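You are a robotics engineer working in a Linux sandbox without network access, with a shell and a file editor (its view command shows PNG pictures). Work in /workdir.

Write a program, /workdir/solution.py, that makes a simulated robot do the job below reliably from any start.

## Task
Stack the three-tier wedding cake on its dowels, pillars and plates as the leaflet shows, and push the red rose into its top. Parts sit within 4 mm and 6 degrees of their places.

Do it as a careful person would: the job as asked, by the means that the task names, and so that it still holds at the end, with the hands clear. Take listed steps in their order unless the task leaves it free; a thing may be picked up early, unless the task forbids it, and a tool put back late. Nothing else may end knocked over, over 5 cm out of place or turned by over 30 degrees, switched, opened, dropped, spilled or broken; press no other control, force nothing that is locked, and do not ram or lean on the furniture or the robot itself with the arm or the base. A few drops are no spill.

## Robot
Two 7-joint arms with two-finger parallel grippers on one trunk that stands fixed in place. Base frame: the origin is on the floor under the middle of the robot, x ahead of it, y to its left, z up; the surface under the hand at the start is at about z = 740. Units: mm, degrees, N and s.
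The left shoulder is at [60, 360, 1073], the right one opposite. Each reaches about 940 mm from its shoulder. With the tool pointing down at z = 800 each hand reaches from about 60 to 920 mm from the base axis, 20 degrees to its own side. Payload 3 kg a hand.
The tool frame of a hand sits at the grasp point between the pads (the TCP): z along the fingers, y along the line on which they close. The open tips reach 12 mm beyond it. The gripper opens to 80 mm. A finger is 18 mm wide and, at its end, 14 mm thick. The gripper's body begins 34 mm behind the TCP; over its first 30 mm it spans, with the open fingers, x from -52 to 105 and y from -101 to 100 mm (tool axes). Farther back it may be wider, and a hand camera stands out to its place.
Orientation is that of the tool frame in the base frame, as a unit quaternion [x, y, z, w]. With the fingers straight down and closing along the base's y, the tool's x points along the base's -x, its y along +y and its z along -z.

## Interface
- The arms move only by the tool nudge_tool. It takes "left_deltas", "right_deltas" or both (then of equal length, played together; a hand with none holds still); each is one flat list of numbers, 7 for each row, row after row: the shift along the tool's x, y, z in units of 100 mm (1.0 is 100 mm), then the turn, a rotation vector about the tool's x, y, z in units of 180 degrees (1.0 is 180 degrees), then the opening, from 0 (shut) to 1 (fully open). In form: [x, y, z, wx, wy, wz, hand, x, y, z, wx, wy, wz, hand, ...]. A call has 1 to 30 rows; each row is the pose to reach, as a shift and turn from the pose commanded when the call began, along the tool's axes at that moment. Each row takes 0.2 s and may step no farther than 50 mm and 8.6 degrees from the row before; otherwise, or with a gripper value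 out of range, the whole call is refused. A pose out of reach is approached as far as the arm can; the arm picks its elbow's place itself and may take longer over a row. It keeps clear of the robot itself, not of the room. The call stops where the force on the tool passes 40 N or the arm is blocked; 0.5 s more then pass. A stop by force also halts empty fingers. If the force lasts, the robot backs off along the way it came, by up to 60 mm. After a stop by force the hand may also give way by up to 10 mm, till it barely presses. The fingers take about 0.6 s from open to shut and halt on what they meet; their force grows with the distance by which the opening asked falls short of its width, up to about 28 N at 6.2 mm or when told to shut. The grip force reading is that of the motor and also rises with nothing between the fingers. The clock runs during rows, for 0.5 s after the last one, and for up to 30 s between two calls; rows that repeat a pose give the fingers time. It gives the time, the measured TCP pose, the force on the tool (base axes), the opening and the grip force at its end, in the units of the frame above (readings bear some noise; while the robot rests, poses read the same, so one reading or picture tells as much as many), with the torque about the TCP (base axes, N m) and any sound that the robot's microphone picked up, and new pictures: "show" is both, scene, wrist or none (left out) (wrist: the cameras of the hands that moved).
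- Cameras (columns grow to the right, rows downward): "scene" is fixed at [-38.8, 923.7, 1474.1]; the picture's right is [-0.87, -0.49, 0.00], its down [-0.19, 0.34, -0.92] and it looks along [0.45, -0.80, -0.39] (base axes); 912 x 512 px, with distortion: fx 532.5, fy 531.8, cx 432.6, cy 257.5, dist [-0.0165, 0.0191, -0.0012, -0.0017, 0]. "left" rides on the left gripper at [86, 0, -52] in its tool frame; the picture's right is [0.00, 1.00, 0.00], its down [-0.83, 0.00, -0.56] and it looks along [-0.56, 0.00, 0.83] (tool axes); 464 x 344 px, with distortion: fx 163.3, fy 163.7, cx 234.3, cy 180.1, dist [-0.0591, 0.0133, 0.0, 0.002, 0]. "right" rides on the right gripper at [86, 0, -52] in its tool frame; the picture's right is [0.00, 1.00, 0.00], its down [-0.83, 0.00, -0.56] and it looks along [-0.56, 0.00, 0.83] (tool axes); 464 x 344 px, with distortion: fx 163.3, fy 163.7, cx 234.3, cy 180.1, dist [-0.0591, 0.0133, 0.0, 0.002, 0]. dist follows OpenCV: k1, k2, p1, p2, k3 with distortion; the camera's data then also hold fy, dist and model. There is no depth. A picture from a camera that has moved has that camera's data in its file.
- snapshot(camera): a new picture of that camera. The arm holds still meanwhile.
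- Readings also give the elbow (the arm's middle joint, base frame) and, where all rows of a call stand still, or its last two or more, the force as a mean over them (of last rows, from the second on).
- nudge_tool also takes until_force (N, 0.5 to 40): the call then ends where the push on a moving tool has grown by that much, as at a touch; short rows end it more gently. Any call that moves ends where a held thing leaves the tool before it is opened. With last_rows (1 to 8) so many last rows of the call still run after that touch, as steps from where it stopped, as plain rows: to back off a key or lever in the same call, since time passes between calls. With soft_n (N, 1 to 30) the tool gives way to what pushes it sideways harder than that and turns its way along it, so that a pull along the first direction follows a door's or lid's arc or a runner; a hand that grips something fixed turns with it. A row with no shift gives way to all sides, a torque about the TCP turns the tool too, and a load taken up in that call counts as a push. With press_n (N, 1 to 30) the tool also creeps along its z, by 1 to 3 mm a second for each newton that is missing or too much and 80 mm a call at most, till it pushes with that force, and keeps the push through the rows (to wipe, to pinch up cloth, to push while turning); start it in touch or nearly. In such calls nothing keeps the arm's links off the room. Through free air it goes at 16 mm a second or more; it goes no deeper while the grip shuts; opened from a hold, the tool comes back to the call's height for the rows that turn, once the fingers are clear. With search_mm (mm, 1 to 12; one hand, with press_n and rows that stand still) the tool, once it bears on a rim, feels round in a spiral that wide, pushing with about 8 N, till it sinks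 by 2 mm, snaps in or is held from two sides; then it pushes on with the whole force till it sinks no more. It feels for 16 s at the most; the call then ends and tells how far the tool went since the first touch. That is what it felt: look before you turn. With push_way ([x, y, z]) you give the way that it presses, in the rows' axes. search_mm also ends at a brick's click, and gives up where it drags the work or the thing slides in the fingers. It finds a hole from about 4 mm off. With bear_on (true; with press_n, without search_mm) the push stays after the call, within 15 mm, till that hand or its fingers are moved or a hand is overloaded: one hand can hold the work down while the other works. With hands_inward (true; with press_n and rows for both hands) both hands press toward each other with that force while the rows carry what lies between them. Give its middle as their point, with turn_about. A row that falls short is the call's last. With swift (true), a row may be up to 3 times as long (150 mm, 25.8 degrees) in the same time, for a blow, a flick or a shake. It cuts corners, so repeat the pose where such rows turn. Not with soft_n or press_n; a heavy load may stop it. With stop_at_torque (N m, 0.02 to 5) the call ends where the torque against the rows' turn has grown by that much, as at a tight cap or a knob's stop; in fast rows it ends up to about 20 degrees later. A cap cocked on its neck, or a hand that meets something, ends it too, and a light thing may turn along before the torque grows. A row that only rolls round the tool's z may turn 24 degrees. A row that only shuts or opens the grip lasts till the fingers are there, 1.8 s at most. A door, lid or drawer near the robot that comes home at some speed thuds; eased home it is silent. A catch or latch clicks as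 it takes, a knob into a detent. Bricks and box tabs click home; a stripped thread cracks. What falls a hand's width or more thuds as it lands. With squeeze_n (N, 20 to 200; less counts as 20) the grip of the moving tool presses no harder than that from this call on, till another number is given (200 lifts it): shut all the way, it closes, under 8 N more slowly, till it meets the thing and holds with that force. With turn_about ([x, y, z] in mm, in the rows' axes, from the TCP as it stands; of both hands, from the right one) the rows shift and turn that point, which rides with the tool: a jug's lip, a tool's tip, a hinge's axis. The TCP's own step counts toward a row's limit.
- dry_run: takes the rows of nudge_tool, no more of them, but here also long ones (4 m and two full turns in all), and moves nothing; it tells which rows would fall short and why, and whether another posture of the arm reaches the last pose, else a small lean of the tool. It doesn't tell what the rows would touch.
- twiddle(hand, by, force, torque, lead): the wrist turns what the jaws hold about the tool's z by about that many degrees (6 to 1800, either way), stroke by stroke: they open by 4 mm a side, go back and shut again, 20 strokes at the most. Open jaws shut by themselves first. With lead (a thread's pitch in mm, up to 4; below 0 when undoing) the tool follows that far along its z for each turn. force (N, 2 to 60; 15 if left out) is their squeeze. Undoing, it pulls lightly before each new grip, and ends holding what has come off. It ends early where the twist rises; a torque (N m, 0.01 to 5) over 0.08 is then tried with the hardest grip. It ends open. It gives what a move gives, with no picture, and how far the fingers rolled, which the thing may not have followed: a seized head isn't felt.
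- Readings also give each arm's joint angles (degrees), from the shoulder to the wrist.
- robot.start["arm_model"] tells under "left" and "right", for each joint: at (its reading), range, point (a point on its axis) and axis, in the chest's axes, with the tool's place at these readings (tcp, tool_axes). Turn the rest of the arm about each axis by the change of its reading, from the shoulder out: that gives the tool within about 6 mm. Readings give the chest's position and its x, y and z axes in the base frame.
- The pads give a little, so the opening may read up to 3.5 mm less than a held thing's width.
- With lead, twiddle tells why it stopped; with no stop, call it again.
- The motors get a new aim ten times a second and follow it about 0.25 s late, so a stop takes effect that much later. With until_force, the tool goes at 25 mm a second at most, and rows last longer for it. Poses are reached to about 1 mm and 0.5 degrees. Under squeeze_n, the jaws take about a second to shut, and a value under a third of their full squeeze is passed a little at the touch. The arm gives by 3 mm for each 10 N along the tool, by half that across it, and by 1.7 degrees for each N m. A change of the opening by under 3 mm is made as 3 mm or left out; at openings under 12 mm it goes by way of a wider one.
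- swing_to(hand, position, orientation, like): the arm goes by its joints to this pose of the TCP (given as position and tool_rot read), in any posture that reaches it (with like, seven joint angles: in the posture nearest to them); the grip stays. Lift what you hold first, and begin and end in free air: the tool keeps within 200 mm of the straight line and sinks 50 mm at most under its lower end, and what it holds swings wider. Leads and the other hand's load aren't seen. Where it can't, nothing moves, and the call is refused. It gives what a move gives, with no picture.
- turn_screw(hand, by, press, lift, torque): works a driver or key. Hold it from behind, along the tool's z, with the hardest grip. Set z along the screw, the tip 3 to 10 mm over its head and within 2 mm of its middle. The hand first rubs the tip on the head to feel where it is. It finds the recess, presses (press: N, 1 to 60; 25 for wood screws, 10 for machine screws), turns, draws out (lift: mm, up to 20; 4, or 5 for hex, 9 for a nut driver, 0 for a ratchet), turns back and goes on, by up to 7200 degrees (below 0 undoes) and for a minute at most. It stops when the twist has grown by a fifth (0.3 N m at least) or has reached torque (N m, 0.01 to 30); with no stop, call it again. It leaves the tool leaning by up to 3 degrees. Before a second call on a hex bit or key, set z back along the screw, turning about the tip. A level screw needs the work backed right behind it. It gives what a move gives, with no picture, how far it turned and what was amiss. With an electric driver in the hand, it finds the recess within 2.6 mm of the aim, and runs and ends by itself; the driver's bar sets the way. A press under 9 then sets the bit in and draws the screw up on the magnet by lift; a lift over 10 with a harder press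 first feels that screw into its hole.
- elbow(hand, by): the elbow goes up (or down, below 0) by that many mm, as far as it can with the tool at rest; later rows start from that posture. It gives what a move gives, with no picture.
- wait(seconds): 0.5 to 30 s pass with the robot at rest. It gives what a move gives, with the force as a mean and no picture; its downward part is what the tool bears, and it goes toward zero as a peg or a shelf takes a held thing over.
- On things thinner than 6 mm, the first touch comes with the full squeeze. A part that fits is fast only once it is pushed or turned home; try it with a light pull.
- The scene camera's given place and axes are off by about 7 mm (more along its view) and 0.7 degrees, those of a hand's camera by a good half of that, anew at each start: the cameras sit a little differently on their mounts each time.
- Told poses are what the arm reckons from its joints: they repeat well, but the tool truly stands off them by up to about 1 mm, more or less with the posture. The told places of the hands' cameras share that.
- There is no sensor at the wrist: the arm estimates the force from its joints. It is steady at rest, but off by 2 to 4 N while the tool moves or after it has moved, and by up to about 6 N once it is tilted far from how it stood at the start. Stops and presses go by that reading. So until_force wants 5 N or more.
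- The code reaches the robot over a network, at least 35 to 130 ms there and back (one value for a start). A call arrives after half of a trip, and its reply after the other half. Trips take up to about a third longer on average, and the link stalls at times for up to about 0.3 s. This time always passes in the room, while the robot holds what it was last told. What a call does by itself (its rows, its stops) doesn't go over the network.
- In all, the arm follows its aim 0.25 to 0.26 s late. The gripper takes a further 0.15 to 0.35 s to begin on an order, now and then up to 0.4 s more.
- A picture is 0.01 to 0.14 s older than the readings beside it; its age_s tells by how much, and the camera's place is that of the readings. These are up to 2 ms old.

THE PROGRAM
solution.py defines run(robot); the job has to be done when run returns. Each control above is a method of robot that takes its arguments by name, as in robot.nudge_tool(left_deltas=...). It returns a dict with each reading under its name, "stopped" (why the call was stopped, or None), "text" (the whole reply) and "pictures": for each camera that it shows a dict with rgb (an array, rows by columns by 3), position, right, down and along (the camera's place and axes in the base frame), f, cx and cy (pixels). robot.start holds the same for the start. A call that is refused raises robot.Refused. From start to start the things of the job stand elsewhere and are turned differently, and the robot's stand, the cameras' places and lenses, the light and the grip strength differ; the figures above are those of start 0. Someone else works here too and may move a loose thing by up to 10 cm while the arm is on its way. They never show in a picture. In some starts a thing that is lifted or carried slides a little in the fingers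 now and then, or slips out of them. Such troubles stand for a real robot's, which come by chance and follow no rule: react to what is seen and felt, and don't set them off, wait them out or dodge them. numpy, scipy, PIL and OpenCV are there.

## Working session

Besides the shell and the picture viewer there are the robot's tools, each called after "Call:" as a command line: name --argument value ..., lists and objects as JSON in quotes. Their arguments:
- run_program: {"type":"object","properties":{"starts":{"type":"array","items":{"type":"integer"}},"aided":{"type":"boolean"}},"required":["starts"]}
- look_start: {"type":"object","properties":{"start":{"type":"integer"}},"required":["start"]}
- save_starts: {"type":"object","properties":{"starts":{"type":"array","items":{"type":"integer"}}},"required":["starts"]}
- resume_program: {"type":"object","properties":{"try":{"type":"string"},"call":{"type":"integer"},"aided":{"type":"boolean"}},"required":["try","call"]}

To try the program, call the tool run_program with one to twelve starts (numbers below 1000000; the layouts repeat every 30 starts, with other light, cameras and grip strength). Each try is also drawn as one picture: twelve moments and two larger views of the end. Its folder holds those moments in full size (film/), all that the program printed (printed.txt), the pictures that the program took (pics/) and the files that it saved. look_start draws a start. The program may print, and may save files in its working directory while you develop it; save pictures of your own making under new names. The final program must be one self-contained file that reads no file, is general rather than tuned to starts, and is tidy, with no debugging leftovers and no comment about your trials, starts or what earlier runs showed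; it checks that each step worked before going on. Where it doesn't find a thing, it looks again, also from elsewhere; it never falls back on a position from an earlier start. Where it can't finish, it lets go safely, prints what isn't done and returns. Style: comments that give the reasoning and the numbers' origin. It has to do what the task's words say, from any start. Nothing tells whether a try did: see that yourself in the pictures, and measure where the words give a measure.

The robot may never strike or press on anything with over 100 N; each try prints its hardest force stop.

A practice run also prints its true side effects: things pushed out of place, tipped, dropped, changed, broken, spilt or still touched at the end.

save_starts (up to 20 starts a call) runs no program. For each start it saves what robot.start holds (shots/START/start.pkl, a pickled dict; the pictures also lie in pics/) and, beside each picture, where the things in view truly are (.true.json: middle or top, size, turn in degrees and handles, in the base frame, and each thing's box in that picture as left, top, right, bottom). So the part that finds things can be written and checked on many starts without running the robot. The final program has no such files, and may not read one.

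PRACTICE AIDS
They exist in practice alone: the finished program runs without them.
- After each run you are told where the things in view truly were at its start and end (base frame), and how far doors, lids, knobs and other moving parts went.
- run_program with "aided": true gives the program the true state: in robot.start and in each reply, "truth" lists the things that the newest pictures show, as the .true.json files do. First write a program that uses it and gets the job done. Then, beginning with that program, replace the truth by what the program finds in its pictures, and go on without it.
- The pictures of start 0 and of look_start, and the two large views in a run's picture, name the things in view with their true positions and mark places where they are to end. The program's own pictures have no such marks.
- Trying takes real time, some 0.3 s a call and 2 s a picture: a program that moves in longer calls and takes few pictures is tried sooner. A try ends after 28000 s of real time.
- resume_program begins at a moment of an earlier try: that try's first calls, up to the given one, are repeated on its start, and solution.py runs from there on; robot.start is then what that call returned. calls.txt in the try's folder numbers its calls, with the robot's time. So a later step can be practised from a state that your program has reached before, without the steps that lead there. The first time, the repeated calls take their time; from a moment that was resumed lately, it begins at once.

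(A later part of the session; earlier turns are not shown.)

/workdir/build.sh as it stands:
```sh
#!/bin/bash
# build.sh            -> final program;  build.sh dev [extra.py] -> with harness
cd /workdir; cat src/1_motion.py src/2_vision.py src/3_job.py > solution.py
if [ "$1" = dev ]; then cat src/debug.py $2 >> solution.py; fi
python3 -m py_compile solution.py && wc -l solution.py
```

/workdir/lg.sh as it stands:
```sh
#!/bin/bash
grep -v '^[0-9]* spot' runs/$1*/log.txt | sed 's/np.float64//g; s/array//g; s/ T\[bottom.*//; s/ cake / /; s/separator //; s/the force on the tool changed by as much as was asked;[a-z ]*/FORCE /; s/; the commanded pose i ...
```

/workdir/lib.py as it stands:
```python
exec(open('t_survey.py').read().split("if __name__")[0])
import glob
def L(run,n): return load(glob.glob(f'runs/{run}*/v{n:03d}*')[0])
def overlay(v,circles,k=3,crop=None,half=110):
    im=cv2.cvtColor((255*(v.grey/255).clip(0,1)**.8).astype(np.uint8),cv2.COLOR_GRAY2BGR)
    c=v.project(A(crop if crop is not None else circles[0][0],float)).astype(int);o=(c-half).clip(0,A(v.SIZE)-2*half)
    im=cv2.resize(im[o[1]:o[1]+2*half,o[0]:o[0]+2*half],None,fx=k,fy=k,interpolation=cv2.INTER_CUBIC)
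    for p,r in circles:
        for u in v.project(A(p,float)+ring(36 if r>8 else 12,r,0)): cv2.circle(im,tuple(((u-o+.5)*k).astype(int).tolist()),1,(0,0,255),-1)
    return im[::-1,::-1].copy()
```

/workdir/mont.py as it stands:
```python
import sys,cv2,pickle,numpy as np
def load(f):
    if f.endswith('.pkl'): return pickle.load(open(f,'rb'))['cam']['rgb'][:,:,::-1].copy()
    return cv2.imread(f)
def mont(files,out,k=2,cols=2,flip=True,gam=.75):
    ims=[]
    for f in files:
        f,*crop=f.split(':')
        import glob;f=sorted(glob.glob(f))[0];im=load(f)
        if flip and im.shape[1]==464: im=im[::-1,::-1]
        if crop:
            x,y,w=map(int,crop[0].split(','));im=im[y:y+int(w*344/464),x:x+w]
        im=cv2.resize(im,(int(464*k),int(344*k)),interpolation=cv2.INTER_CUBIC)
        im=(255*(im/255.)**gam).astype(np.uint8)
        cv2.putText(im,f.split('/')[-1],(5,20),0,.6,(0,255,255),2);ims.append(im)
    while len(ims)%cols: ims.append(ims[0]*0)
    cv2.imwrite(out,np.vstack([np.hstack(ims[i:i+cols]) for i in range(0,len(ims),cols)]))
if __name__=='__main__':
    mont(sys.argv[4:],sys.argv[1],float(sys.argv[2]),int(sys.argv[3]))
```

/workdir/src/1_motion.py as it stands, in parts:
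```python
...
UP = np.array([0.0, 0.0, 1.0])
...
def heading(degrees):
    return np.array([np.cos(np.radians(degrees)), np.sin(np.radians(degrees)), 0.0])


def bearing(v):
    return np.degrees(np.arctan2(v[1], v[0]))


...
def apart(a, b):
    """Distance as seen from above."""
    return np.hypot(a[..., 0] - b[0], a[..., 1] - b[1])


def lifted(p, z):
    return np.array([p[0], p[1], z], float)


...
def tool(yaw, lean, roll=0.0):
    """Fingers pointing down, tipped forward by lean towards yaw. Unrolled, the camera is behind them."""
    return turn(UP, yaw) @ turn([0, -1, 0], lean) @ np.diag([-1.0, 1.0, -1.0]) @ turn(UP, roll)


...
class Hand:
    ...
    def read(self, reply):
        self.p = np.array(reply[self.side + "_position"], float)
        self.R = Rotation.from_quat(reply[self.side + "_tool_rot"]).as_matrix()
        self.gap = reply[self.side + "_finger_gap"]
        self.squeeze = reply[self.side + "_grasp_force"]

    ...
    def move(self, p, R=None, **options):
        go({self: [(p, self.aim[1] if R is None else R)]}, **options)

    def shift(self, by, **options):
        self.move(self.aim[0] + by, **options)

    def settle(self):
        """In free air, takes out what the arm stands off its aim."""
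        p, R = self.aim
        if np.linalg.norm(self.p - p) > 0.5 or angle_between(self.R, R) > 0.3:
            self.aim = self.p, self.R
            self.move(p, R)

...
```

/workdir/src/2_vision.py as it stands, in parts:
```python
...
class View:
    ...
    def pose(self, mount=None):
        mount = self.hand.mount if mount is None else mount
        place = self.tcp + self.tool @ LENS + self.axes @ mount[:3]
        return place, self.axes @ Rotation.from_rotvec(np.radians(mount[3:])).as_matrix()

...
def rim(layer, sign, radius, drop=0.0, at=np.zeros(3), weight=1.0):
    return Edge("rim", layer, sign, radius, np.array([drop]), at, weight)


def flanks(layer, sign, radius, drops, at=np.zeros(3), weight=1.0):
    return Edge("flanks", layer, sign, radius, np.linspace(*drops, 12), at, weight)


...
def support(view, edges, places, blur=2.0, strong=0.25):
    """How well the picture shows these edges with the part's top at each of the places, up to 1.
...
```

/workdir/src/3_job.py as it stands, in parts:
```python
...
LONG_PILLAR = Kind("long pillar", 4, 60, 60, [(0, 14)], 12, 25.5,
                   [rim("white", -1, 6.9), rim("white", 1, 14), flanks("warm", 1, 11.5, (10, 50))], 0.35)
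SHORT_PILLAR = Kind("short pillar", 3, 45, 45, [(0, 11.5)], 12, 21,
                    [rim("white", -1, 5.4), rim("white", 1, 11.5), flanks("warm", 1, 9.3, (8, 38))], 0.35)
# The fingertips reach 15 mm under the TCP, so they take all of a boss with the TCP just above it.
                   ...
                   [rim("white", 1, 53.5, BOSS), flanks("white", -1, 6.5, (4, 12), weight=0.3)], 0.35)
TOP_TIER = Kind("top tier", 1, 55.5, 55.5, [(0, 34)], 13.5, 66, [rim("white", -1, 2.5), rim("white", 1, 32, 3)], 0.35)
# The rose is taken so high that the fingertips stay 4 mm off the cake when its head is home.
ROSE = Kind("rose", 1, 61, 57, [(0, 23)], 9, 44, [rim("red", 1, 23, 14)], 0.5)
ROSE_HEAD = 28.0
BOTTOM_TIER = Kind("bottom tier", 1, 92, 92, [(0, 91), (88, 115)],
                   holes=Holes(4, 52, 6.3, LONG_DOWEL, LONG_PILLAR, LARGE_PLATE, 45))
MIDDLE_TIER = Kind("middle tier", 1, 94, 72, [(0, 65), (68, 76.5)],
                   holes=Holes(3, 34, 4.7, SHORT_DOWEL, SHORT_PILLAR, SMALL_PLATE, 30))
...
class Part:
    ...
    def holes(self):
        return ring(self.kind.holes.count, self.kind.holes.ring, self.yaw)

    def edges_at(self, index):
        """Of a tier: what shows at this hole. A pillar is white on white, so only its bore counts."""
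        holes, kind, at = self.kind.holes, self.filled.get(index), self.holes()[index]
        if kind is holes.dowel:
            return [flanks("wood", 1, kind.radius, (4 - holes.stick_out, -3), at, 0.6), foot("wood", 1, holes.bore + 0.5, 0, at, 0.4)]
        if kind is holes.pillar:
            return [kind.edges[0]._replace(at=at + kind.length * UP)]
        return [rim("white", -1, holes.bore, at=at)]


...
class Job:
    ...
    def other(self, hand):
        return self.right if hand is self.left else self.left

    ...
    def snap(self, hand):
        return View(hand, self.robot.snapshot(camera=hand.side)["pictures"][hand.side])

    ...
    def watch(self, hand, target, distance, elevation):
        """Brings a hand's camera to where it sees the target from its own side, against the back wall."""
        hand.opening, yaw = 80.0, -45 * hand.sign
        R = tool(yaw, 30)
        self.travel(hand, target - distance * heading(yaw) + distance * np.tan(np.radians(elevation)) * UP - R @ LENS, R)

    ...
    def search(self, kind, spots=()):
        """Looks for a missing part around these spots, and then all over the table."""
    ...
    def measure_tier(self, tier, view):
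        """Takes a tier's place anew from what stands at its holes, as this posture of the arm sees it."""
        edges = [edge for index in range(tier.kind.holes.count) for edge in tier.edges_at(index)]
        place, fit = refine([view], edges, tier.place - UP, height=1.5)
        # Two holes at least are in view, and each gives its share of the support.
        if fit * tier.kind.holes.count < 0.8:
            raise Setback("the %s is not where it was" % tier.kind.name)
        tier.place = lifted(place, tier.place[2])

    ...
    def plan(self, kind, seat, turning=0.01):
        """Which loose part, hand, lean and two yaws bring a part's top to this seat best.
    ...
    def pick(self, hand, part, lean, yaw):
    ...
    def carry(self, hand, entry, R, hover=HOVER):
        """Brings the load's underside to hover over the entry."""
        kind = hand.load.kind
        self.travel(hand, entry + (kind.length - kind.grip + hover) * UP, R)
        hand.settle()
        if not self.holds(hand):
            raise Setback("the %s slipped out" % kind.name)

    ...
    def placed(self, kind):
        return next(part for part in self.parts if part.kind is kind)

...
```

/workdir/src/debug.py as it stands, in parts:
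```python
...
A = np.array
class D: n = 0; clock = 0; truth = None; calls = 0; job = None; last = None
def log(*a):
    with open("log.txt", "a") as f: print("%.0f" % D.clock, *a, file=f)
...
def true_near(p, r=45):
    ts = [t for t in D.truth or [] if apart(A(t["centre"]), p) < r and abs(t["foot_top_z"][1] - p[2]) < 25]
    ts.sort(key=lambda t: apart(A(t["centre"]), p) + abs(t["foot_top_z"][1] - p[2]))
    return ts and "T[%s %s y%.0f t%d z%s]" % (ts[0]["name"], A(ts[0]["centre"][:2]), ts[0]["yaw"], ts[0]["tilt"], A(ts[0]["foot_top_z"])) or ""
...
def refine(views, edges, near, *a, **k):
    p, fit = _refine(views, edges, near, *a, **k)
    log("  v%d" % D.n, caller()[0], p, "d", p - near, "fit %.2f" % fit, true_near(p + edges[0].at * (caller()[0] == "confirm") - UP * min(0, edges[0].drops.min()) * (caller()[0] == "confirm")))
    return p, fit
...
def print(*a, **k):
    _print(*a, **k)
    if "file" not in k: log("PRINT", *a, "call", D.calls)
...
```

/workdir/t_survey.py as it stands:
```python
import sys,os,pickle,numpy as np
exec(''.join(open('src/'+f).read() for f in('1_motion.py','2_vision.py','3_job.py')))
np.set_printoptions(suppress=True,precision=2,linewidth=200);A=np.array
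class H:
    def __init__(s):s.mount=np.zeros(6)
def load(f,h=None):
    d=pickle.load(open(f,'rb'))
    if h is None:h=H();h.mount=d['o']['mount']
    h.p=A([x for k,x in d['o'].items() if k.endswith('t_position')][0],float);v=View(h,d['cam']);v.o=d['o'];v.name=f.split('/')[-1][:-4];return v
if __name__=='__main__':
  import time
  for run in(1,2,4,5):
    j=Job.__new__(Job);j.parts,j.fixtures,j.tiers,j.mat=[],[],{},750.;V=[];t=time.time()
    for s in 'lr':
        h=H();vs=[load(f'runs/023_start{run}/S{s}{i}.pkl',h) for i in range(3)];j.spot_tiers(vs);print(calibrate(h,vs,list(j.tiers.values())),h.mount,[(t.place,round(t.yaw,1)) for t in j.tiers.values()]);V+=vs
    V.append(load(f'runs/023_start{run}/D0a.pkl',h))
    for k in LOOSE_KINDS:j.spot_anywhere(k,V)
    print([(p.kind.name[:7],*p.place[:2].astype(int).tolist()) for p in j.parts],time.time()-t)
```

View /workdir/v/a.png

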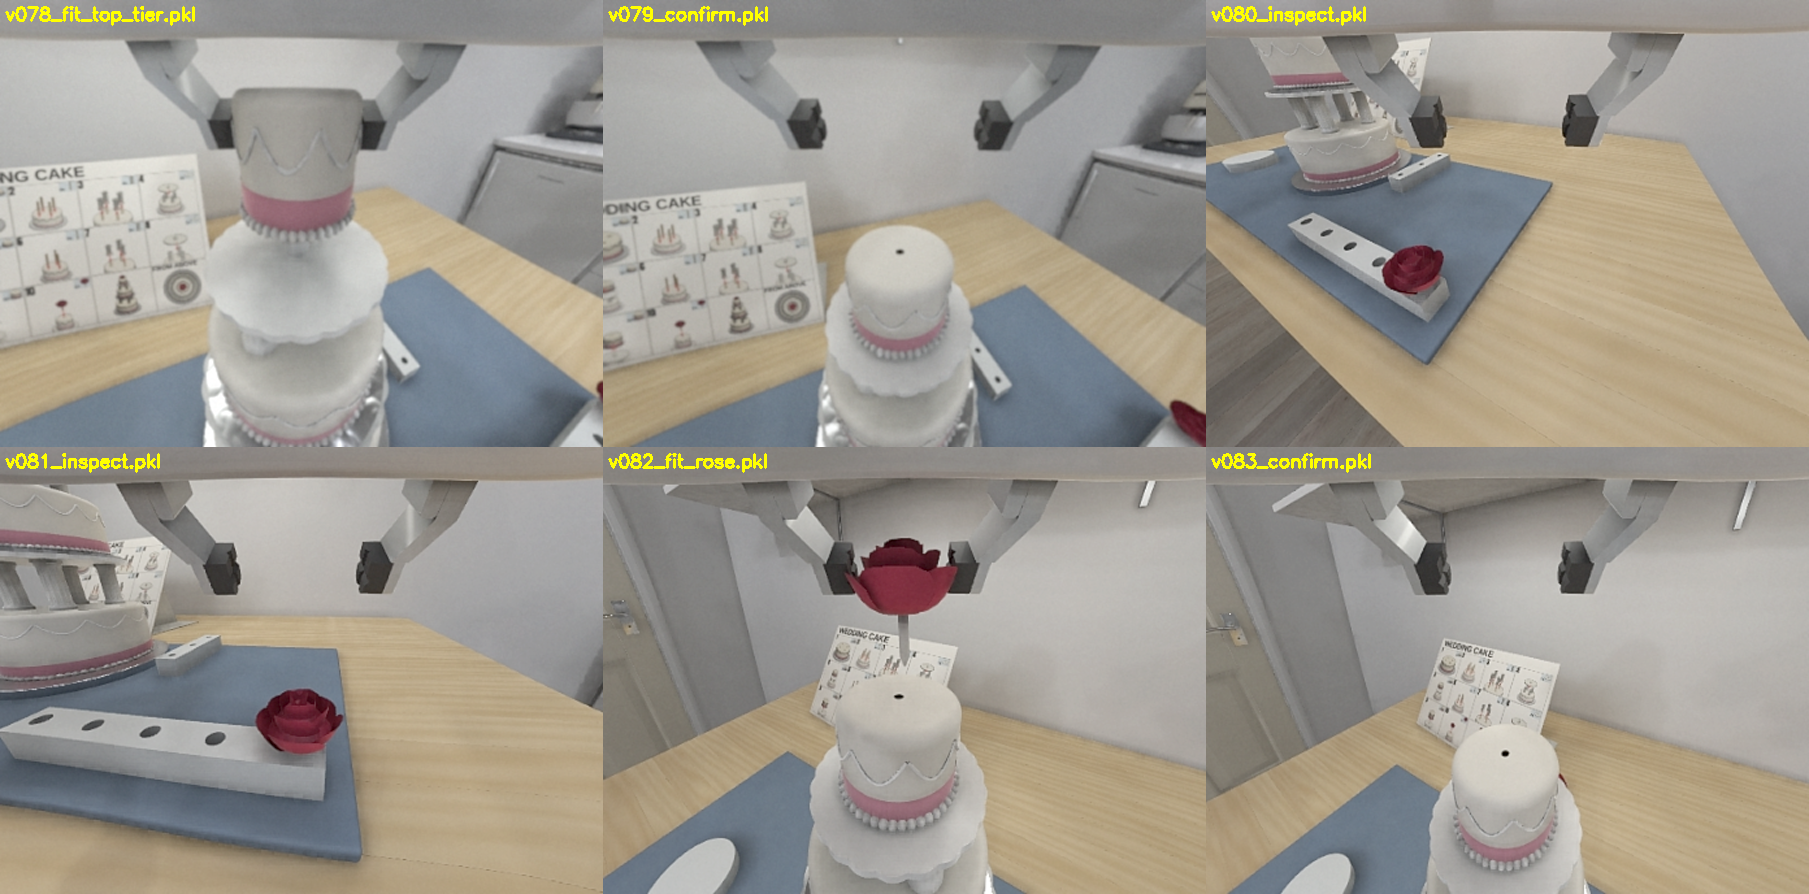

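```bash
cd /workdir && cat > /tmp/t.py <<'E'
exec(open('lib.py').read())
import re
for f in glob.glob('runs/032_start13/v07*.pkl')[:3]:
    for t in pickle.load(open(f,'rb'))['o']['truth']:
        if 'rose' in t['name'] or 'top' in t['name'] or 'small' in t['name']: print(t)
def cases(step,name):
    out=[]
    for lg in sorted(glob.glob('runs/032*/log.txt')):
        for l in open(lg):
            m=re.search(r'v(\d+) %s \[(.*?)\].*fit (\S+) T\[%s \[(.*?)\] y\S+ t0 z\[(.*?)\]'%(step,name),l)
            if m:
                run=lg.split('/')[1];n=int(m[1]);t=A(m[4].split(),float)
                out.append((run,n,lifted(t,float(m[5].split()[1]))))
    return out
def test(tag,cs,E,two=False):
    e=[]
    for vs,t in cs:
        p,f=refine(vs if two else vs[-1:],E,t+[1,-1,0],4);d=heading(bearing(t-vs[-1].pose()[0]));e.append([(p-t)@d,np.cross(d,p-t)[2],f])
    e=A(e);print(tag,len(e),'along %.2f sd %.2f across %.2f sd %.2f fit %.2f..%.2f'%(e[:,0].mean(),e[:,0].std(),e[:,1].mean(),e[:,1].std(),e[:,2].min(),e[:,2].mean()))
for name,K,rs in (('long cake pillar',LONG_PILLAR,(6.9,7.4)),('short cake pillar',SHORT_PILLAR,(5.4,5.9))):
    cs=[([L(r,n)],t) for r,n,t in cases('confirm',name)]
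    for r in rs:
      for d in (0,.7,1.4): test('confirm %s r%.1f d%.1f'%(name,r,d),cs,[rim("white",-1,r,d)])
    cs=[([L(r,n-1),L(r,n)],t) for r,n,t in cases('inspect',name)]
    for d in (0,.7,1.4):
      for d2 in (0,1.5): test('inspect %s d%.1f %.1f'%(name,d,d2),cs,[rim("white",-1,rs[0],d),K.edges[1]._replace(drops=A([d2])),K.edges[2]],True)
E
python3 /tmp/t.py; grep -h held runs/032*/log.txt | grep off | sed 's/ cake//; s/separator //' | awk '{$1="";$2="";print}' | sort | cut -c1-45 | paste - - - 
```

```text
confirm long cake pillar r6.9 d0.0 17 along -1.96 sd 0.60 across -0.37 sd 0.52 fit 0.98..0.99
confirm long cake pillar r6.9 d0.7 17 along -0.88 sd 0.57 across -0.38 sd 0.51 fit 0.99..0.99
confirm long cake pillar r6.9 d1.4 17 along 0.19 sd 0.55 across -0.39 sd 0.53 fit 0.99..1.00
confirm long cake pillar r7.4 d0.0 17 along -1.46 sd 0.67 across -0.40 sd 0.54 fit 0.94..0.97
confirm long cake pillar r7.4 d0.7 17 along -0.38 sd 0.65 across -0.39 sd 0.53 fit 0.96..0.98
confirm long cake pillar r7.4 d1.4 17 along 0.70 sd 0.69 across -0.39 sd 0.52 fit 0.97..0.98
inspect long cake pillar d0.0 0.0 16 along -0.75 sd 0.35 across -0.52 sd 0.50 fit 0.42..0.63
inspect long cake pillar d0.0 1.5 16 along -0.37 sd 0.39 across -0.40 sd 0.40 fit 0.44..0.63
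inspect long cake pillar d0.7 0.0 16 along -0.55 sd 0.36 across -0.41 sd 0.44 fit 0.47..0.65
inspect long cake pillar d0.7 1.5 16 along -0.16 sd 0.35 across -0.34 sd 0.40 fit 0.47..0.66
inspect long cake pillar d1.4 0.0 16 along -0.05 sd 0.43 across -0.26 sd 0.43 fit 0.49..0.66
inspect long cake pillar d1.4 1.5 16 along 0.18 sd 0.39 across -0.21 sd 0.47 fit 0.49..0.67
confirm short cake pillar r5.4 d0.0 12 along -0.62 sd 3.39 across -0.21 sd 0.71 fit 0.01..0.83
confirm short cake pillar r5.4 d0.7 12 along -0.15 sd 2.54 across -0.30 sd 0.88 fit 0.01..0.83
confirm short cake pillar r5.4 d1.4 12 along 0.87 sd 2.40 across -0.26 sd 0.87 fit 0.01..0.83
confirm short cake pillar r5.9 d0.0 12 along -1.25 sd 1.45 across -0.46 sd 1.07 fit 0.01..0.82
confirm short cake pillar r5.9 d0.7 12 along -0.27 sd 1.43 across -0.48 sd 1.11 fit 0.01..0.82
confirm short cake pillar r5.9 d1.4 12 along 0.69 sd 1.30 across -0.47 sd 1.06 fit 0.01..0.82
inspect short cake pillar d0.0 0.0 10 along -0.76 sd 0.37 across -0.38 sd 0.48 fit 0.81..0.86
inspect short cake pillar d0.0 1.5 10 along -0.08 sd 0.40 across -0.36 sd 0.33 fit 0.79..0.83
inspect short cake pillar d0.7 0.0 10 along -0.49 sd 0.31 across -0.33 sd 0.38 fit 0.82..0.86
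inspect short cake pillar d0.7 1.5 10 along 0.05 sd 0.36 across -0.33 sd 0.33 fit 0.81..0.85
inspect short cake pillar d1.4 0.0 10 along -0.03 sd 0.35 across -0.32 sd 0.29 fit 0.82..0.86
inspect short cake pillar d1.4 1.5 10 along 0.28 sd 0.41 across -0.30 sd 0.29 fit 0.82..0.86
  large plate off [ 0.3 -0.2 -0.4] tilt 0	  large plate off [ 0.4 -0.5 -0.9] tilt 0	  large plate off [-0.1 -0.5 1.4] tilt 1
  large plate off [-1.1 0.2 -0.8] tilt 1	  large plate off [-1.3 -0.4 -1.1] tilt 0	  large plate off [1. 0.8 1. ] tilt 0
  long dowel off [ 0.2 -0.1 -0.4] tilt 0	  long dowel off [ 0.3 -0.4 0.2] tilt 0	  long dowel off [ 0.6 -0.1 0.1] tilt 0
  long dowel off [ 0.7 0.5 -0.5] tilt 0	  long dowel off [ 0.8 0. -0.5] tilt 0	  long dowel off [ 0.8 0.1 -1.1] tilt 0
  long dowel off [ 0.9 0.4 -0.4] tilt 0	  long dowel off [ 1.1 -0.2 -0.3] tilt 0	  long dowel off [ 1.2 0.3 -0.3] tilt 0
  long dowel off [-0.3 -0.2 0.2] tilt 0	  long dowel off [-0.3 0.6 -1. ] tilt 0	  long dowel off [-0.4 -0.3 -0.1] tilt 0
  long dowel off [-0.5 -0.3 0.4] tilt 0	  long dowel off [0.9 0.1 0.1] tilt 0	  long dowel off [1.1 0.3 0.9] tilt 0
  long dowel off [1.3 0.1 0.4] tilt 0	  long pillar off [ 0.3 0.1 -0.1] tilt 0	  long pillar off [ 0.3 0.4 -1.3] tilt 1
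  long pillar off [ 0.5 0.5 -0.6] tilt 1	  long pillar off [ 0.6 -0.3 0.4] tilt 0	  long pillar off [ 1.3 -0.7 0.4] tilt 0
  long pillar off [-0.1 -0.5 0.3] tilt 0	  long pillar off [-0.4 -0.9 0.6] tilt 0	  long pillar off [-0.8 0.5 0. ] tilt 1
  long pillar off [0.3 0.5 0.9] tilt 0	  long pillar off [0.4 0.6 0.6] tilt 1	  long pillar off [0.7 0.2 0.3] tilt 1
  long pillar off [0.7 1.2 0.2] tilt 1	  long pillar off [1.1 0.1 0. ] tilt 0	  long pillar off [1.1 0.2 0.3] tilt 0
  long pillar off [1.1 1.1 1.3] tilt 1	  long pillar off [1.7 0.1 0.2] tilt 0	  short dowel off [ 0.5 -0.8 -0.1] tilt 0
  short dowel off [ 0.7 -0.7 -0.3] tilt 0	  short dowel off [ 0.8 -0.3 0.7] tilt 0	  short dowel off [ 1.2 0.7 -0.4] tilt 0
  short dowel off [ 1.2 1.2 -1.1] tilt 0	  short dowel off [ 1.3 0.7 -1.7] tilt 0	  short dowel off [-0.1 0.6 0.1] tilt 1
  short dowel off [-0.2 0. -0.7] tilt 0	  short dowel off [-0.6 0.6 -0.3] tilt 0	  short dowel off [0.4 0.3 0.3] tilt 1
  short dowel off [0.6 1. 0.2] tilt 0	  short dowel off [1.3 1.1 0.4] tilt 0	  short pillar off [ 0.1 -0.2 0.7] tilt 1
  short pillar off [ 0.6 -0.4 0.8] tilt 0	  short pillar off [ 0.9 -0.1 0.5] tilt 0	  short pillar off [ 1. -0.2 -0.5] tilt 0
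  short pillar off [ 1.1 -0.1 -0.6] tilt 1	  short pillar off [ 1.1 -0.5 -0.6] tilt 0	  short pillar off [1.1 0.2 0.2] tilt 0
  short pillar off [1.2 0. 0.1] tilt 0	  short pillar off [1.9 0.3 0.2] tilt 1	  small plate off [ 0.3 -0.1 1.1] tilt 0
  small plate off [0.4 0.6 0.9] tilt 0		
```

```bash
cd /workdir && python3 - <<'E'
s=open('src/2_vision.py').read()
s=s.replace('''def flanks(layer''','''def bore(radius, drop=0.0, at=np.zeros(3)):
    """The mouth of a hole in something white. Its dark begins 1.2 mm down the chamfer."""
    return rim("white", -1, radius, drop + 1.2, at)


def flanks(layer''',1)
open('src/2_vision.py','w').write(s)
s=open('src/3_job.py').read()
def rep(a,b):
    global s
    assert s.count(a)==1,(s.count(a),a)
    s=s.replace(a,b)
rep('rim("white", -1, 6.9), rim("white", 1, 14)','bore(6.9), rim("white", 1, 14, 0.7)')
rep('rim("white", -1, 5.4), rim("white", 1, 11.5)','bore(5.4), rim("white", 1, 11.5, 0.7)')
rep('rim("white", -1, 2.5), rim','bore(2.5), rim')
rep('[rim("white", -1, holes.bore, at=at)]','[bore(holes.bore, at=at)]')
rep('tier.place - UP, height=1.5','tier.place, height=1.5')
open('src/3_job.py','w').write(s)
E
cat > /tmp/t.py <<'E'
exec(open('lib.py').read())
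import re
res={}
for lg in sorted(glob.glob('runs/032*/log.txt')):
    run=lg.split('/')[1]
    for l in open(lg):
        m=re.search(r'v(\d+) measure_tier .*T\[(bottom|middle) cake tier \[(.*?)\] y(\S+) t0 z\[(.*?)\]',l)
        if not m: continue
        v=L(run,int(m[1]));K=BOTTOM_TIER if m[2]=='bottom' else MIDDLE_TIER
        t=lifted(A(m[3].split(),float),float(m[5].split()[1]));T=Part(K,t,float(m[4])+(45 if K is BOTTOM_TIER else 90))
        for i,at in enumerate(T.holes()):
            for th in v.o['truth']:
                if apart(A(th['centre']),t+at)<4 and abs(th['foot_top_z'][1]-t[2]-K.holes.stick_out)<3 and 'dowel' in th['name']: T.filled.setdefault(i,K.holes.dowel)
                if apart(A(th['centre']),t+at)<4 and abs(th['foot_top_z'][0]-t[2])<3 and 'pillar' in th['name']: T.filled[i]=K.holes.pillar
        E=[e for i in range(K.holes.count) for e in T.edges_at(i)];d=heading(bearing(t-v.pose()[0]))
        npil=sum(k is K.holes.pillar for k in T.filled.values())
        key=(m[2],'carry' if 'confirm' not in v.name else 'conf','pil' if npil else 'dow')
        for h in (0,0.5,1.5):
            p,f=refine([v],E,t+[1,-1,0],height=h)
            res.setdefault(key+(h,),[]).append([(p-t)@d,np.cross(d,p-t)[2],p[2]-t[2],f])
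for k,e in sorted(res.items()):
    e=A(e);print(k,len(e),'mean',e.mean(0),'sd',e.std(0),'max',abs(e[:,:2]).max(0),'minfit %.2f'%e[:,3].min())
E
python3 /tmp/t.py;  ./lg.sh 032_start13 | awk '$1>265 && $1<312'
```

```text
('bottom', 'carry', 'dow', 0) 20 mean [ 0.72 -0.37  0.    0.81] sd [0.54 0.44 0.   0.17] max [1.72 1.  ] minfit 0.49
('bottom', 'carry', 'dow', 0.5) 20 mean [ 0.55 -0.36  0.2   0.81] sd [0.58 0.42 0.39 0.17] max [1.65 1.  ] minfit 0.49
('bottom', 'carry', 'dow', 1.5) 20 mean [ 0.59 -0.36  0.13  0.81] sd [0.54 0.41 0.4  0.17] max [1.65 1.  ] minfit 0.49
('bottom', 'carry', 'pil', 0) 12 mean [ 0.78 -0.34  0.    0.85] sd [0.56 0.43 0.   0.09] max [1.7  1.01] minfit 0.65
('bottom', 'carry', 'pil', 0.5) 12 mean [ 0.52 -0.34  0.16  0.86] sd [0.3  0.44 0.31 0.09] max [0.98 1.01] minfit 0.65
('bottom', 'carry', 'pil', 1.5) 12 mean [ 0.49 -0.34  0.17  0.86] sd [0.3  0.44 0.32 0.09] max [0.98 1.01] minfit 0.65
('bottom', 'conf', 'dow', 0) 16 mean [ 0.7  -0.35  0.    0.85] sd [0.38 0.39 0.   0.15] max [1.18 0.85] minfit 0.57
('bottom', 'conf', 'dow', 0.5) 16 mean [ 0.43 -0.34  0.29  0.85] sd [0.44 0.38 0.32 0.15] max [1.21 0.85] minfit 0.57
('bottom', 'conf', 'dow', 1.5) 16 mean [ 0.43 -0.34  0.27  0.85] sd [0.44 0.38 0.33 0.15] max [1.21 0.85] minfit 0.57
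('bottom', 'conf', 'pil', 0) 16 mean [ 0.9  -0.29  0.    0.89] sd [0.67 0.49 0.   0.08] max [2.24 1.05] minfit 0.77
('bottom', 'conf', 'pil', 0.5) 16 mean [ 0.98 -0.26 -0.1   0.89] sd [0.66 0.48 0.35 0.07] max [2.24 1.03] minfit 0.77
('bottom', 'conf', 'pil', 1.5) 16 mean [ 0.98 -0.26 -0.1   0.89] sd [0.66 0.48 0.35 0.07] max [2.24 1.03] minfit 0.77
('middle', 'carry', 'dow', 0) 24 mean [0.83 0.11 0.   0.94] sd [0.49 0.41 0.   0.1 ] max [1.58 0.95] minfit 0.69
('middle', 'carry', 'dow', 0.5) 24 mean [0.56 0.11 0.38 0.94] sd [0.53 0.42 0.27 0.1 ] max [1.57 1.  ] minfit 0.68
('middle', 'carry', 'dow', 1.5) 24 mean [0.67 0.12 0.29 0.94] sd [0.62 0.43 0.45 0.1 ] max [2.05 1.  ] minfit 0.69
('middle', 'carry', 'pil', 0) 8 mean [ 0.62 -0.15  0.    0.82] sd [0.57 0.54 0.   0.13] max [1.51 0.9 ] minfit 0.67
('middle', 'carry', 'pil', 0.5) 8 mean [ 0.25 -0.15  0.28  0.83] sd [0.57 0.53 0.25 0.13] max [1.16 0.84] minfit 0.67
('middle', 'carry', 'pil', 1.5) 8 mean [ 0.25 -0.15  0.28  0.83] sd [0.57 0.53 0.25 0.13] max [1.16 0.84] minfit 0.67
('middle', 'conf', 'dow', 0) 12 mean [1.02 0.01 0.   0.95] sd [0.49 0.46 0.   0.06] max [1.81 0.82] minfit 0.84
('middle', 'conf', 'dow', 0.5) 12 mean [0.6  0.01 0.4  0.95] sd [0.51 0.46 0.3  0.06] max [1.14 0.84] minfit 0.84
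('middle', 'conf', 'dow', 1.5) 12 mean [0.58 0.03 0.42 0.95] sd [0.52 0.47 0.31 0.06] max [1.19 0.84] minfit 0.84
('middle', 'conf', 'pil', 0) 11 mean [ 0.47 -0.06  0.    0.93] sd [0.53 0.51 0.   0.12] max [1.47 0.95] minfit 0.66
('middle', 'conf', 'pil', 0.5) 11 mean [ 0.51 -0.06 -0.05  0.93] sd [0.57 0.51 0.38 0.12] max [1.36 0.95] minfit 0.66
('middle', 'conf', 'pil', 1.5) 11 mean [ 0.86 -0.09 -0.23  0.93] sd [1.18 0.51 0.75 0.12] max [4.09 0.95] minfit 0.66
268   carried [759.8  13.5 953. ] gap 24.8 F 37.8 q [ 43  41 -18  89  27  23 -20]
268     held long pillar off [-0.8  0.5  0. ] tilt 1
268   v35 measure_tier [796.9  50.3 841.1] d [ 0.8  0.6 -0.1] fit 0.77
281   v36 confirm [795.   49.5 842.2] d [-2.  -0.8  0. ] fit 1.00 T[long pillar [759.  14.] y-67 t0 z[842. 902.]]
281   v36 measure_tier [797.   50.5 841. ] d [ 0.   0.2 -0.2] fit 0.94
281 PRINT Done: long pillars call 187
281 plan large plate [ 828.  -255.   780.4] right lean 30 yaws 22 22 call 187
286   v38 inspect [ 830.1 -255.2  780.4] d [ 2.1 -0.2  0. ] fit 0.56 T[large plate [ 830. -255.] y-90 t0 z[750. 780.]]
293   picked gap 12.9 F 38.1 q [ 14  52  -5  87  40  14 -48]
298   carried [797.3  50.4 951.6] gap 12.9 F 38.3 q [ 46  52 -23  71  23  31  -4]
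301     held large plate off [-1.3 -0.4 -1.1] tilt 0
301   v39 pegs 51.0 fit 0.63 T[large plate [796.  50.] y-85 t0 z[918. 949.]]
302     held large plate off [-1.1  0.2 -0.8] tilt 1
302   v40 pegs 44.5 fit 0.81 T[large plate [796.  51.] y-91 t1 z[918. 950.]]
```

```bash
cd /workdir && sed -i 's/Its dark begins 1.2 mm down/Its dark begins 0.9 mm down/; s/radius, drop + 1.2, at/radius, drop + 0.9, at/' src/2_vision.py && sed -i 's/foot("wood", 1, holes.bore + 0.5, 0, at, 0.4)/foot("wood", 1, holes.bore, 0, at, 0.4)/; s/tier.place, height=1.5/tier.place, height=0.5/' src/3_job.py && cat > x4.py <<'E'
STATE = pickle.load(open('/workdir/runs/032_start9/state_top_tier.pkl', 'rb'))
def CUSTOM(job):
    def rose():
        tier = job.placed(TOP_TIER); tier.place = A([796.5, 51, 1084.4])
        part, h, lean, first, yaw = job.plan(ROSE, tier.place + ROSE_HEAD * UP)
        job.pick(h, part, lean, first); job.snap(h)
        job.carry(h, tier.place, tool(yaw, lean)); w = job.other(h)
        hole, fit = refine([job.snap(h)], TOP_TIER.edges[:1], tier.place)
        job.watch(w, tier.place + 10 * UP, 300, 8); job.snap(w)
        touch = hole + (ROSE.length - ROSE.grip) * UP
        for al, ac in ((6, 0), (3, 0), (-3, 0), (0, 3), (0, -3), (1.5, 0), (-1.5, 0), (0, 1.5), (0, -1.5), (0, 0)):
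            h.move(touch + al * heading(yaw) + ac * heading(yaw + 90) + 2 * UP, step=10); h.settle()
            if al == 0 and ac == 0: job.snap(w); job.snap(h)
            rest = h.p[2] - h.aim[0][2]; lags = []
            for i in range(7):
                h.shift(-2 * UP, step=2, hold=2); lags.append(h.p[2] - h.aim[0][2] - rest)
                if lags[-1] > 1.6: break
            log("off", al, ac, "depth %.1f" % (touch[2] - h.p[2]), A(lags), h.p - h.aim[0], A(D.last["right_contact_force"]))
            if al == 6: job.snap(w)
            if al or ac: h.move(lifted(h.aim[0], touch[2] + 2))
        job.snap(w); job.snap(h); job.park = lambda h: None
    return [("rose", rose)]
E
./build.sh dev x4.py; sed -n '430,440p' runs/032_start9/calls.txt | cut -c1-120
```

```text
1157 solution.py
430 626.2 s nudge_tool
431 627.3 s nudge_tool
432 628.6 s nudge_tool
433 630.2 s nudge_tool
434 631.7 s nudge_tool
435 633.5 s nudge_tool
436 633.5 s snapshot
437 637.1 s nudge_tool
438 639.9 s nudge_tool
439 640.0 s snapshot
440 642.4 s nudge_tool
```

Call:
resume_program --try "032_start9" --call 436 --aided true

```text
start 9: the program ran to its end; ended at 759 s after 112 calls; force stops 0; side effects: top rose is still touched; picture: runs/033_start9/film.png
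truly, at the start (base frame, mm): bottom cake tier middle [795.0, 50.0, 796.0], turned -90.0 degrees; long cake dowel middle [630.0, -115.0, 814.0], turned -90.0 degrees; long cake pillar middle [697.0, -115.0, 780.0], turned -90.0 degrees; long cake dowel middle [630.0, -163.0, 814.0], turned -90.0 degrees; long cake pillar middle [697.0, -177.0, 780.0], turned -90.0 degrees; long cake dowel middle [630.0, -211.0, 814.0], turned -90.0 degrees; long cake pillar middle [697.0, -239.0, 780.0], turned -90.0 degrees; long cake dowel middle [630.0, -259.0, 814.0], turned -90.0 degrees; long cake pillar middle [697.0, -301.0, 780.0], turned -90.0 degrees; large separator plate middle [830.0, -255.0, 765.0], turned -90.0 degrees; middle cake tier middle [700.0, 320.0, 808.0], turned -90.0 degrees; short cake dowel middle [780.0, -115.0, 797.0], turned -90.0 degrees; short cake pillar middle [630.0, 110.0, 772.0], turned -90.0 degrees; short cake dowel middle [830.0, -115.0, 797.0], turned -90.0 degrees; short cake pillar middle [630.0, 50.0, 772.0], turned -90.0 degrees; short cake dowel middle [880.0, -115.0, 797.0], turned -90.0 degrees
truly, at the end (base frame, mm): bottom cake tier middle [795.0, 50.0, 796.0], turned -90.0 degrees; long cake pillar middle [759.0, 88.0, 872.0], turned -89.0 degrees; large separator plate middle [796.0, 51.0, 906.0], turned -90.0 degrees; middle cake tier middle [796.0, 51.0, 943.0], turned -92.0 degrees; short cake pillar middle [830.0, 49.0, 1001.0], turned -87.0 degrees; short cake pillar middle [778.0, 22.0, 1001.0], turned -81.0 degrees; short cake pillar middle [780.0, 81.0, 1001.0], turned -83.0 degrees; small separator plate middle [796.0, 50.0, 1028.0], turned -92.0 degrees; top cake tier middle [796.0, 50.0, 1056.0], turned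 -98.0 degrees; large red sugar rose middle [796.0, 51.0, 1103.0], turned -68.0 degrees; wedding cake board middle [755.0, 50.0, 758.0], turned -90.0 degrees
Done: rose
```

```bash
cd /workdir; ./lg.sh 033; python3 - <<'E'
import pickle,glob
for f in sorted(glob.glob('runs/033*/v*.pkl')):
    for t in pickle.load(open(f,'rb'))['o']['truth']:
        if 'rose' in t['name']: print(f[-16:],t)
E
python3 mont.py v/a.png 1.3 3 "runs/033*/v005*:182,110,100" "runs/033*/v006*:182,110,100" "runs/033*/v007*:182,110,100" "runs/033*/v009*:182,110,100" "runs/033*/v008*:152,60,160" "runs/033*/v010*:152,60,160"
```

```text
0 plan rose [ 630.  -315.   810.9] right lean 35 yaws 8 30 call 437
643   v2 inspect [ 631.1 -312.6  810.9] d [1.1 2.4 0. ] fit 0.53 
651   picked gap 43.9 F 35.5 q [  22   29  -11  118  136    2 -130]
658   carried [ 797.2   51.3 1150.6] gap 43.9 F 34.7 q [ 40  39 -17  64  15  44  -8]
658   v4 rose [ 796.4   51.5 1084.4] d [-0.1  0.5  0. ] fit 1.00 
671 off 6 0 depth 9.0 [-0.6 -0.5 -0.1  0.6  0.2  1.3  2.6] [-0.7  0.   3. ] [0.4 0.  2.6]
681 off 3 0 depth 11.4 [0.6 0.6 0.5 0.6 0.4 0.6 0.7] [-0.6  0.1  0.6] [-0.4  0.2  1.5]
692 off -3 0 depth 9.1 [-0.3  0.1  0.7 -0.1  1.   1.5  2.5] [-0.3  0.   2.9] [1.1 0.  3. ]
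702 off 0 3 depth 7.8 [0.1 0.5 0.5 0.8 0.9 1.8] [ 0.  -0.4  2.2] [-0.3  0.2  2.2]
712 off 0 -3 depth 9.0 [-0.3  0.6  0.8  0.6  1.   1.6  2.7] [-0.2 -1.   3. ] [ 0.6 -1.8  3.6]
722 off 1.5 0 depth 10.9 [-0.1  0.5  0.5  0.7  0.4  0.9  0.9] [ 0.3 -0.1  1.1] [ 0.   0.7 -1.5]
732 off -1.5 0 depth 8.7 [-0.1  0.2  1.   0.1  1.   1.9] [-0.2 -0.4  1.3] [-0.1  0.4  4.9]
739 off 0 1.5 depth 4.8 [0.6 1.2 1.1 1.7] [-0.7 -0.3  1.2] [-0.6  0.7 -0.1]
748 off 0 -1.5 depth 7.8 [0.  0.7 0.8 1.2 1.1 2.1] [-0.6 -0.4  2.2] [0.2 0.3 1.3]
759 off 0 0 depth 11.6 [0.4 0.5 0.7 1.3 0.8 0.7 0.8] [0.5 0.2 0.4] [-0.7  0.1  1.5]
759 PRINT Done: rose call 548
759 end cpu 2 calls 548 pics 10
```

View /workdir/v/a.png

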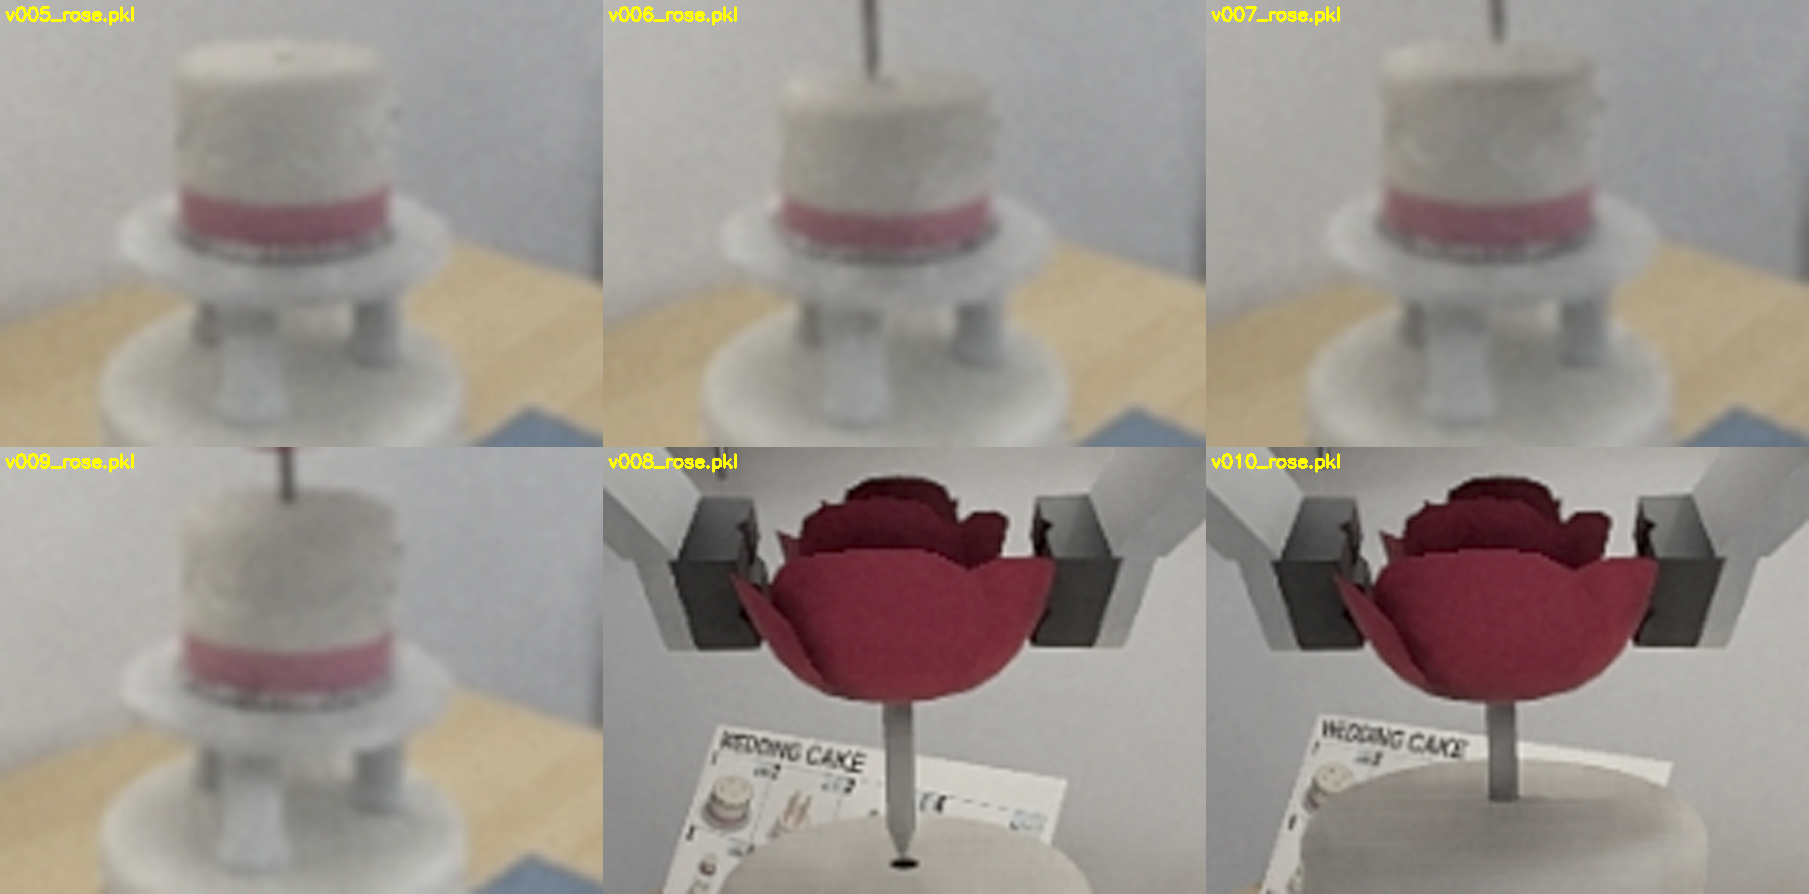

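```bash
cd /workdir && cat > /tmp/t.py <<'E'
exec(open('lib.py').read())
ims=[]
for a,b in ((4,5),(8,7)):
    own,w=L('033',a),L('033',b)
    top=own.tcp+9*UP;print(top)
    for E in ([flanks("white",-1,2,(34,50))],[flanks("white",-1,2,(40,52))]):
        p,f=refine([own,w],E,top,4);print(' stem',p-top,f,support(own,E,p[None]),[support(v,E,p[None],0,.6) for v in (own,w)])
    T=A([796.5,51,1084.4])
    print(' hole own',refine([own],TOP_TIER.edges[:1],T))
    for r in (32,33,34):
        E=[bore(2.5),flanks("red",1,r,(43,50))]
        p,f=refine([own,w],E,T,4);print(' tier',r,p,f,support(own,E,p[None]),refine([w],E[1:],T,3))
    ims+=[overlay(w,[(T,32),(T-43*UP,33),(T-50*UP,33),(top-34*UP,2),(top-52*UP,2)],k=5,half=60),overlay(own,[(T,32),(T-43*UP,33),(top-34*UP,2),(top-52*UP,2)],k=2,half=150)]
cv2.imwrite('v/a.png',np.vstack([np.hstack(ims[:2]),np.hstack(ims[2:])]))
E
python3 /tmp/t.py
```

```text
[ 797.2   51.3 1159.6]
 stem [-1.   -1.35  0.  ] 0.77557117 [0.88] [array([0.48], dtype=float32), array([0.42], dtype=float32)]
 stem [-1.15 -1.5   0.  ] 0.7203481 [0.87] [array([0.44], dtype=float32), array([0.36], dtype=float32)]
 hole own (array([ 796.35,   51.5 , 1084.4 ]), np.float32(0.9999998))
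 tier 32 [ 796.3    51.35 1084.4 ] 0.25105253 [0.48] (array([ 791.05,   55.15, 1084.4 ]), np.float32(0.6074407))
 tier 33 [ 796.35   51.35 1084.4 ] 0.26913163 [0.5] (array([ 791.05,   54.8 , 1084.4 ]), np.float32(0.5860225))
 tier 34 [ 796.35   51.35 1084.4 ] 0.2563146 [0.52] (array([ 792.3,   53.7, 1084.4]), np.float32(0.5262655))
[ 796.    51.7 1143. ]
 stem [-1.85 -1.5   0.  ] 0.8739583 [0.95] [array([0.61], dtype=float32), array([0.52], dtype=float32)]
 stem [-2.35 -1.85  0.  ] 0.86130667 [0.93] [array([0.61], dtype=float32), array([0.5], dtype=float32)]
 hole own (array([ 797.2 ,   51.15, 1084.4 ]), np.float32(0.99998665))
 tier 32 [ 797.15   51.15 1084.4 ] 0.2123548 [0.48] (array([ 791.05,   56.45, 1084.4 ]), np.float32(0.62457585))
 tier 33 [ 797.15   51.15 1084.4 ] 0.23956475 [0.51] (array([ 791.85,   55.8 , 1084.4 ]), np.float32(0.594835))
 tier 34 [ 797.15   51.15 1084.4 ] 0.2343352 [0.53] (array([ 794.45,   53.05, 1084.4 ]), np.float32(0.5300845))
```

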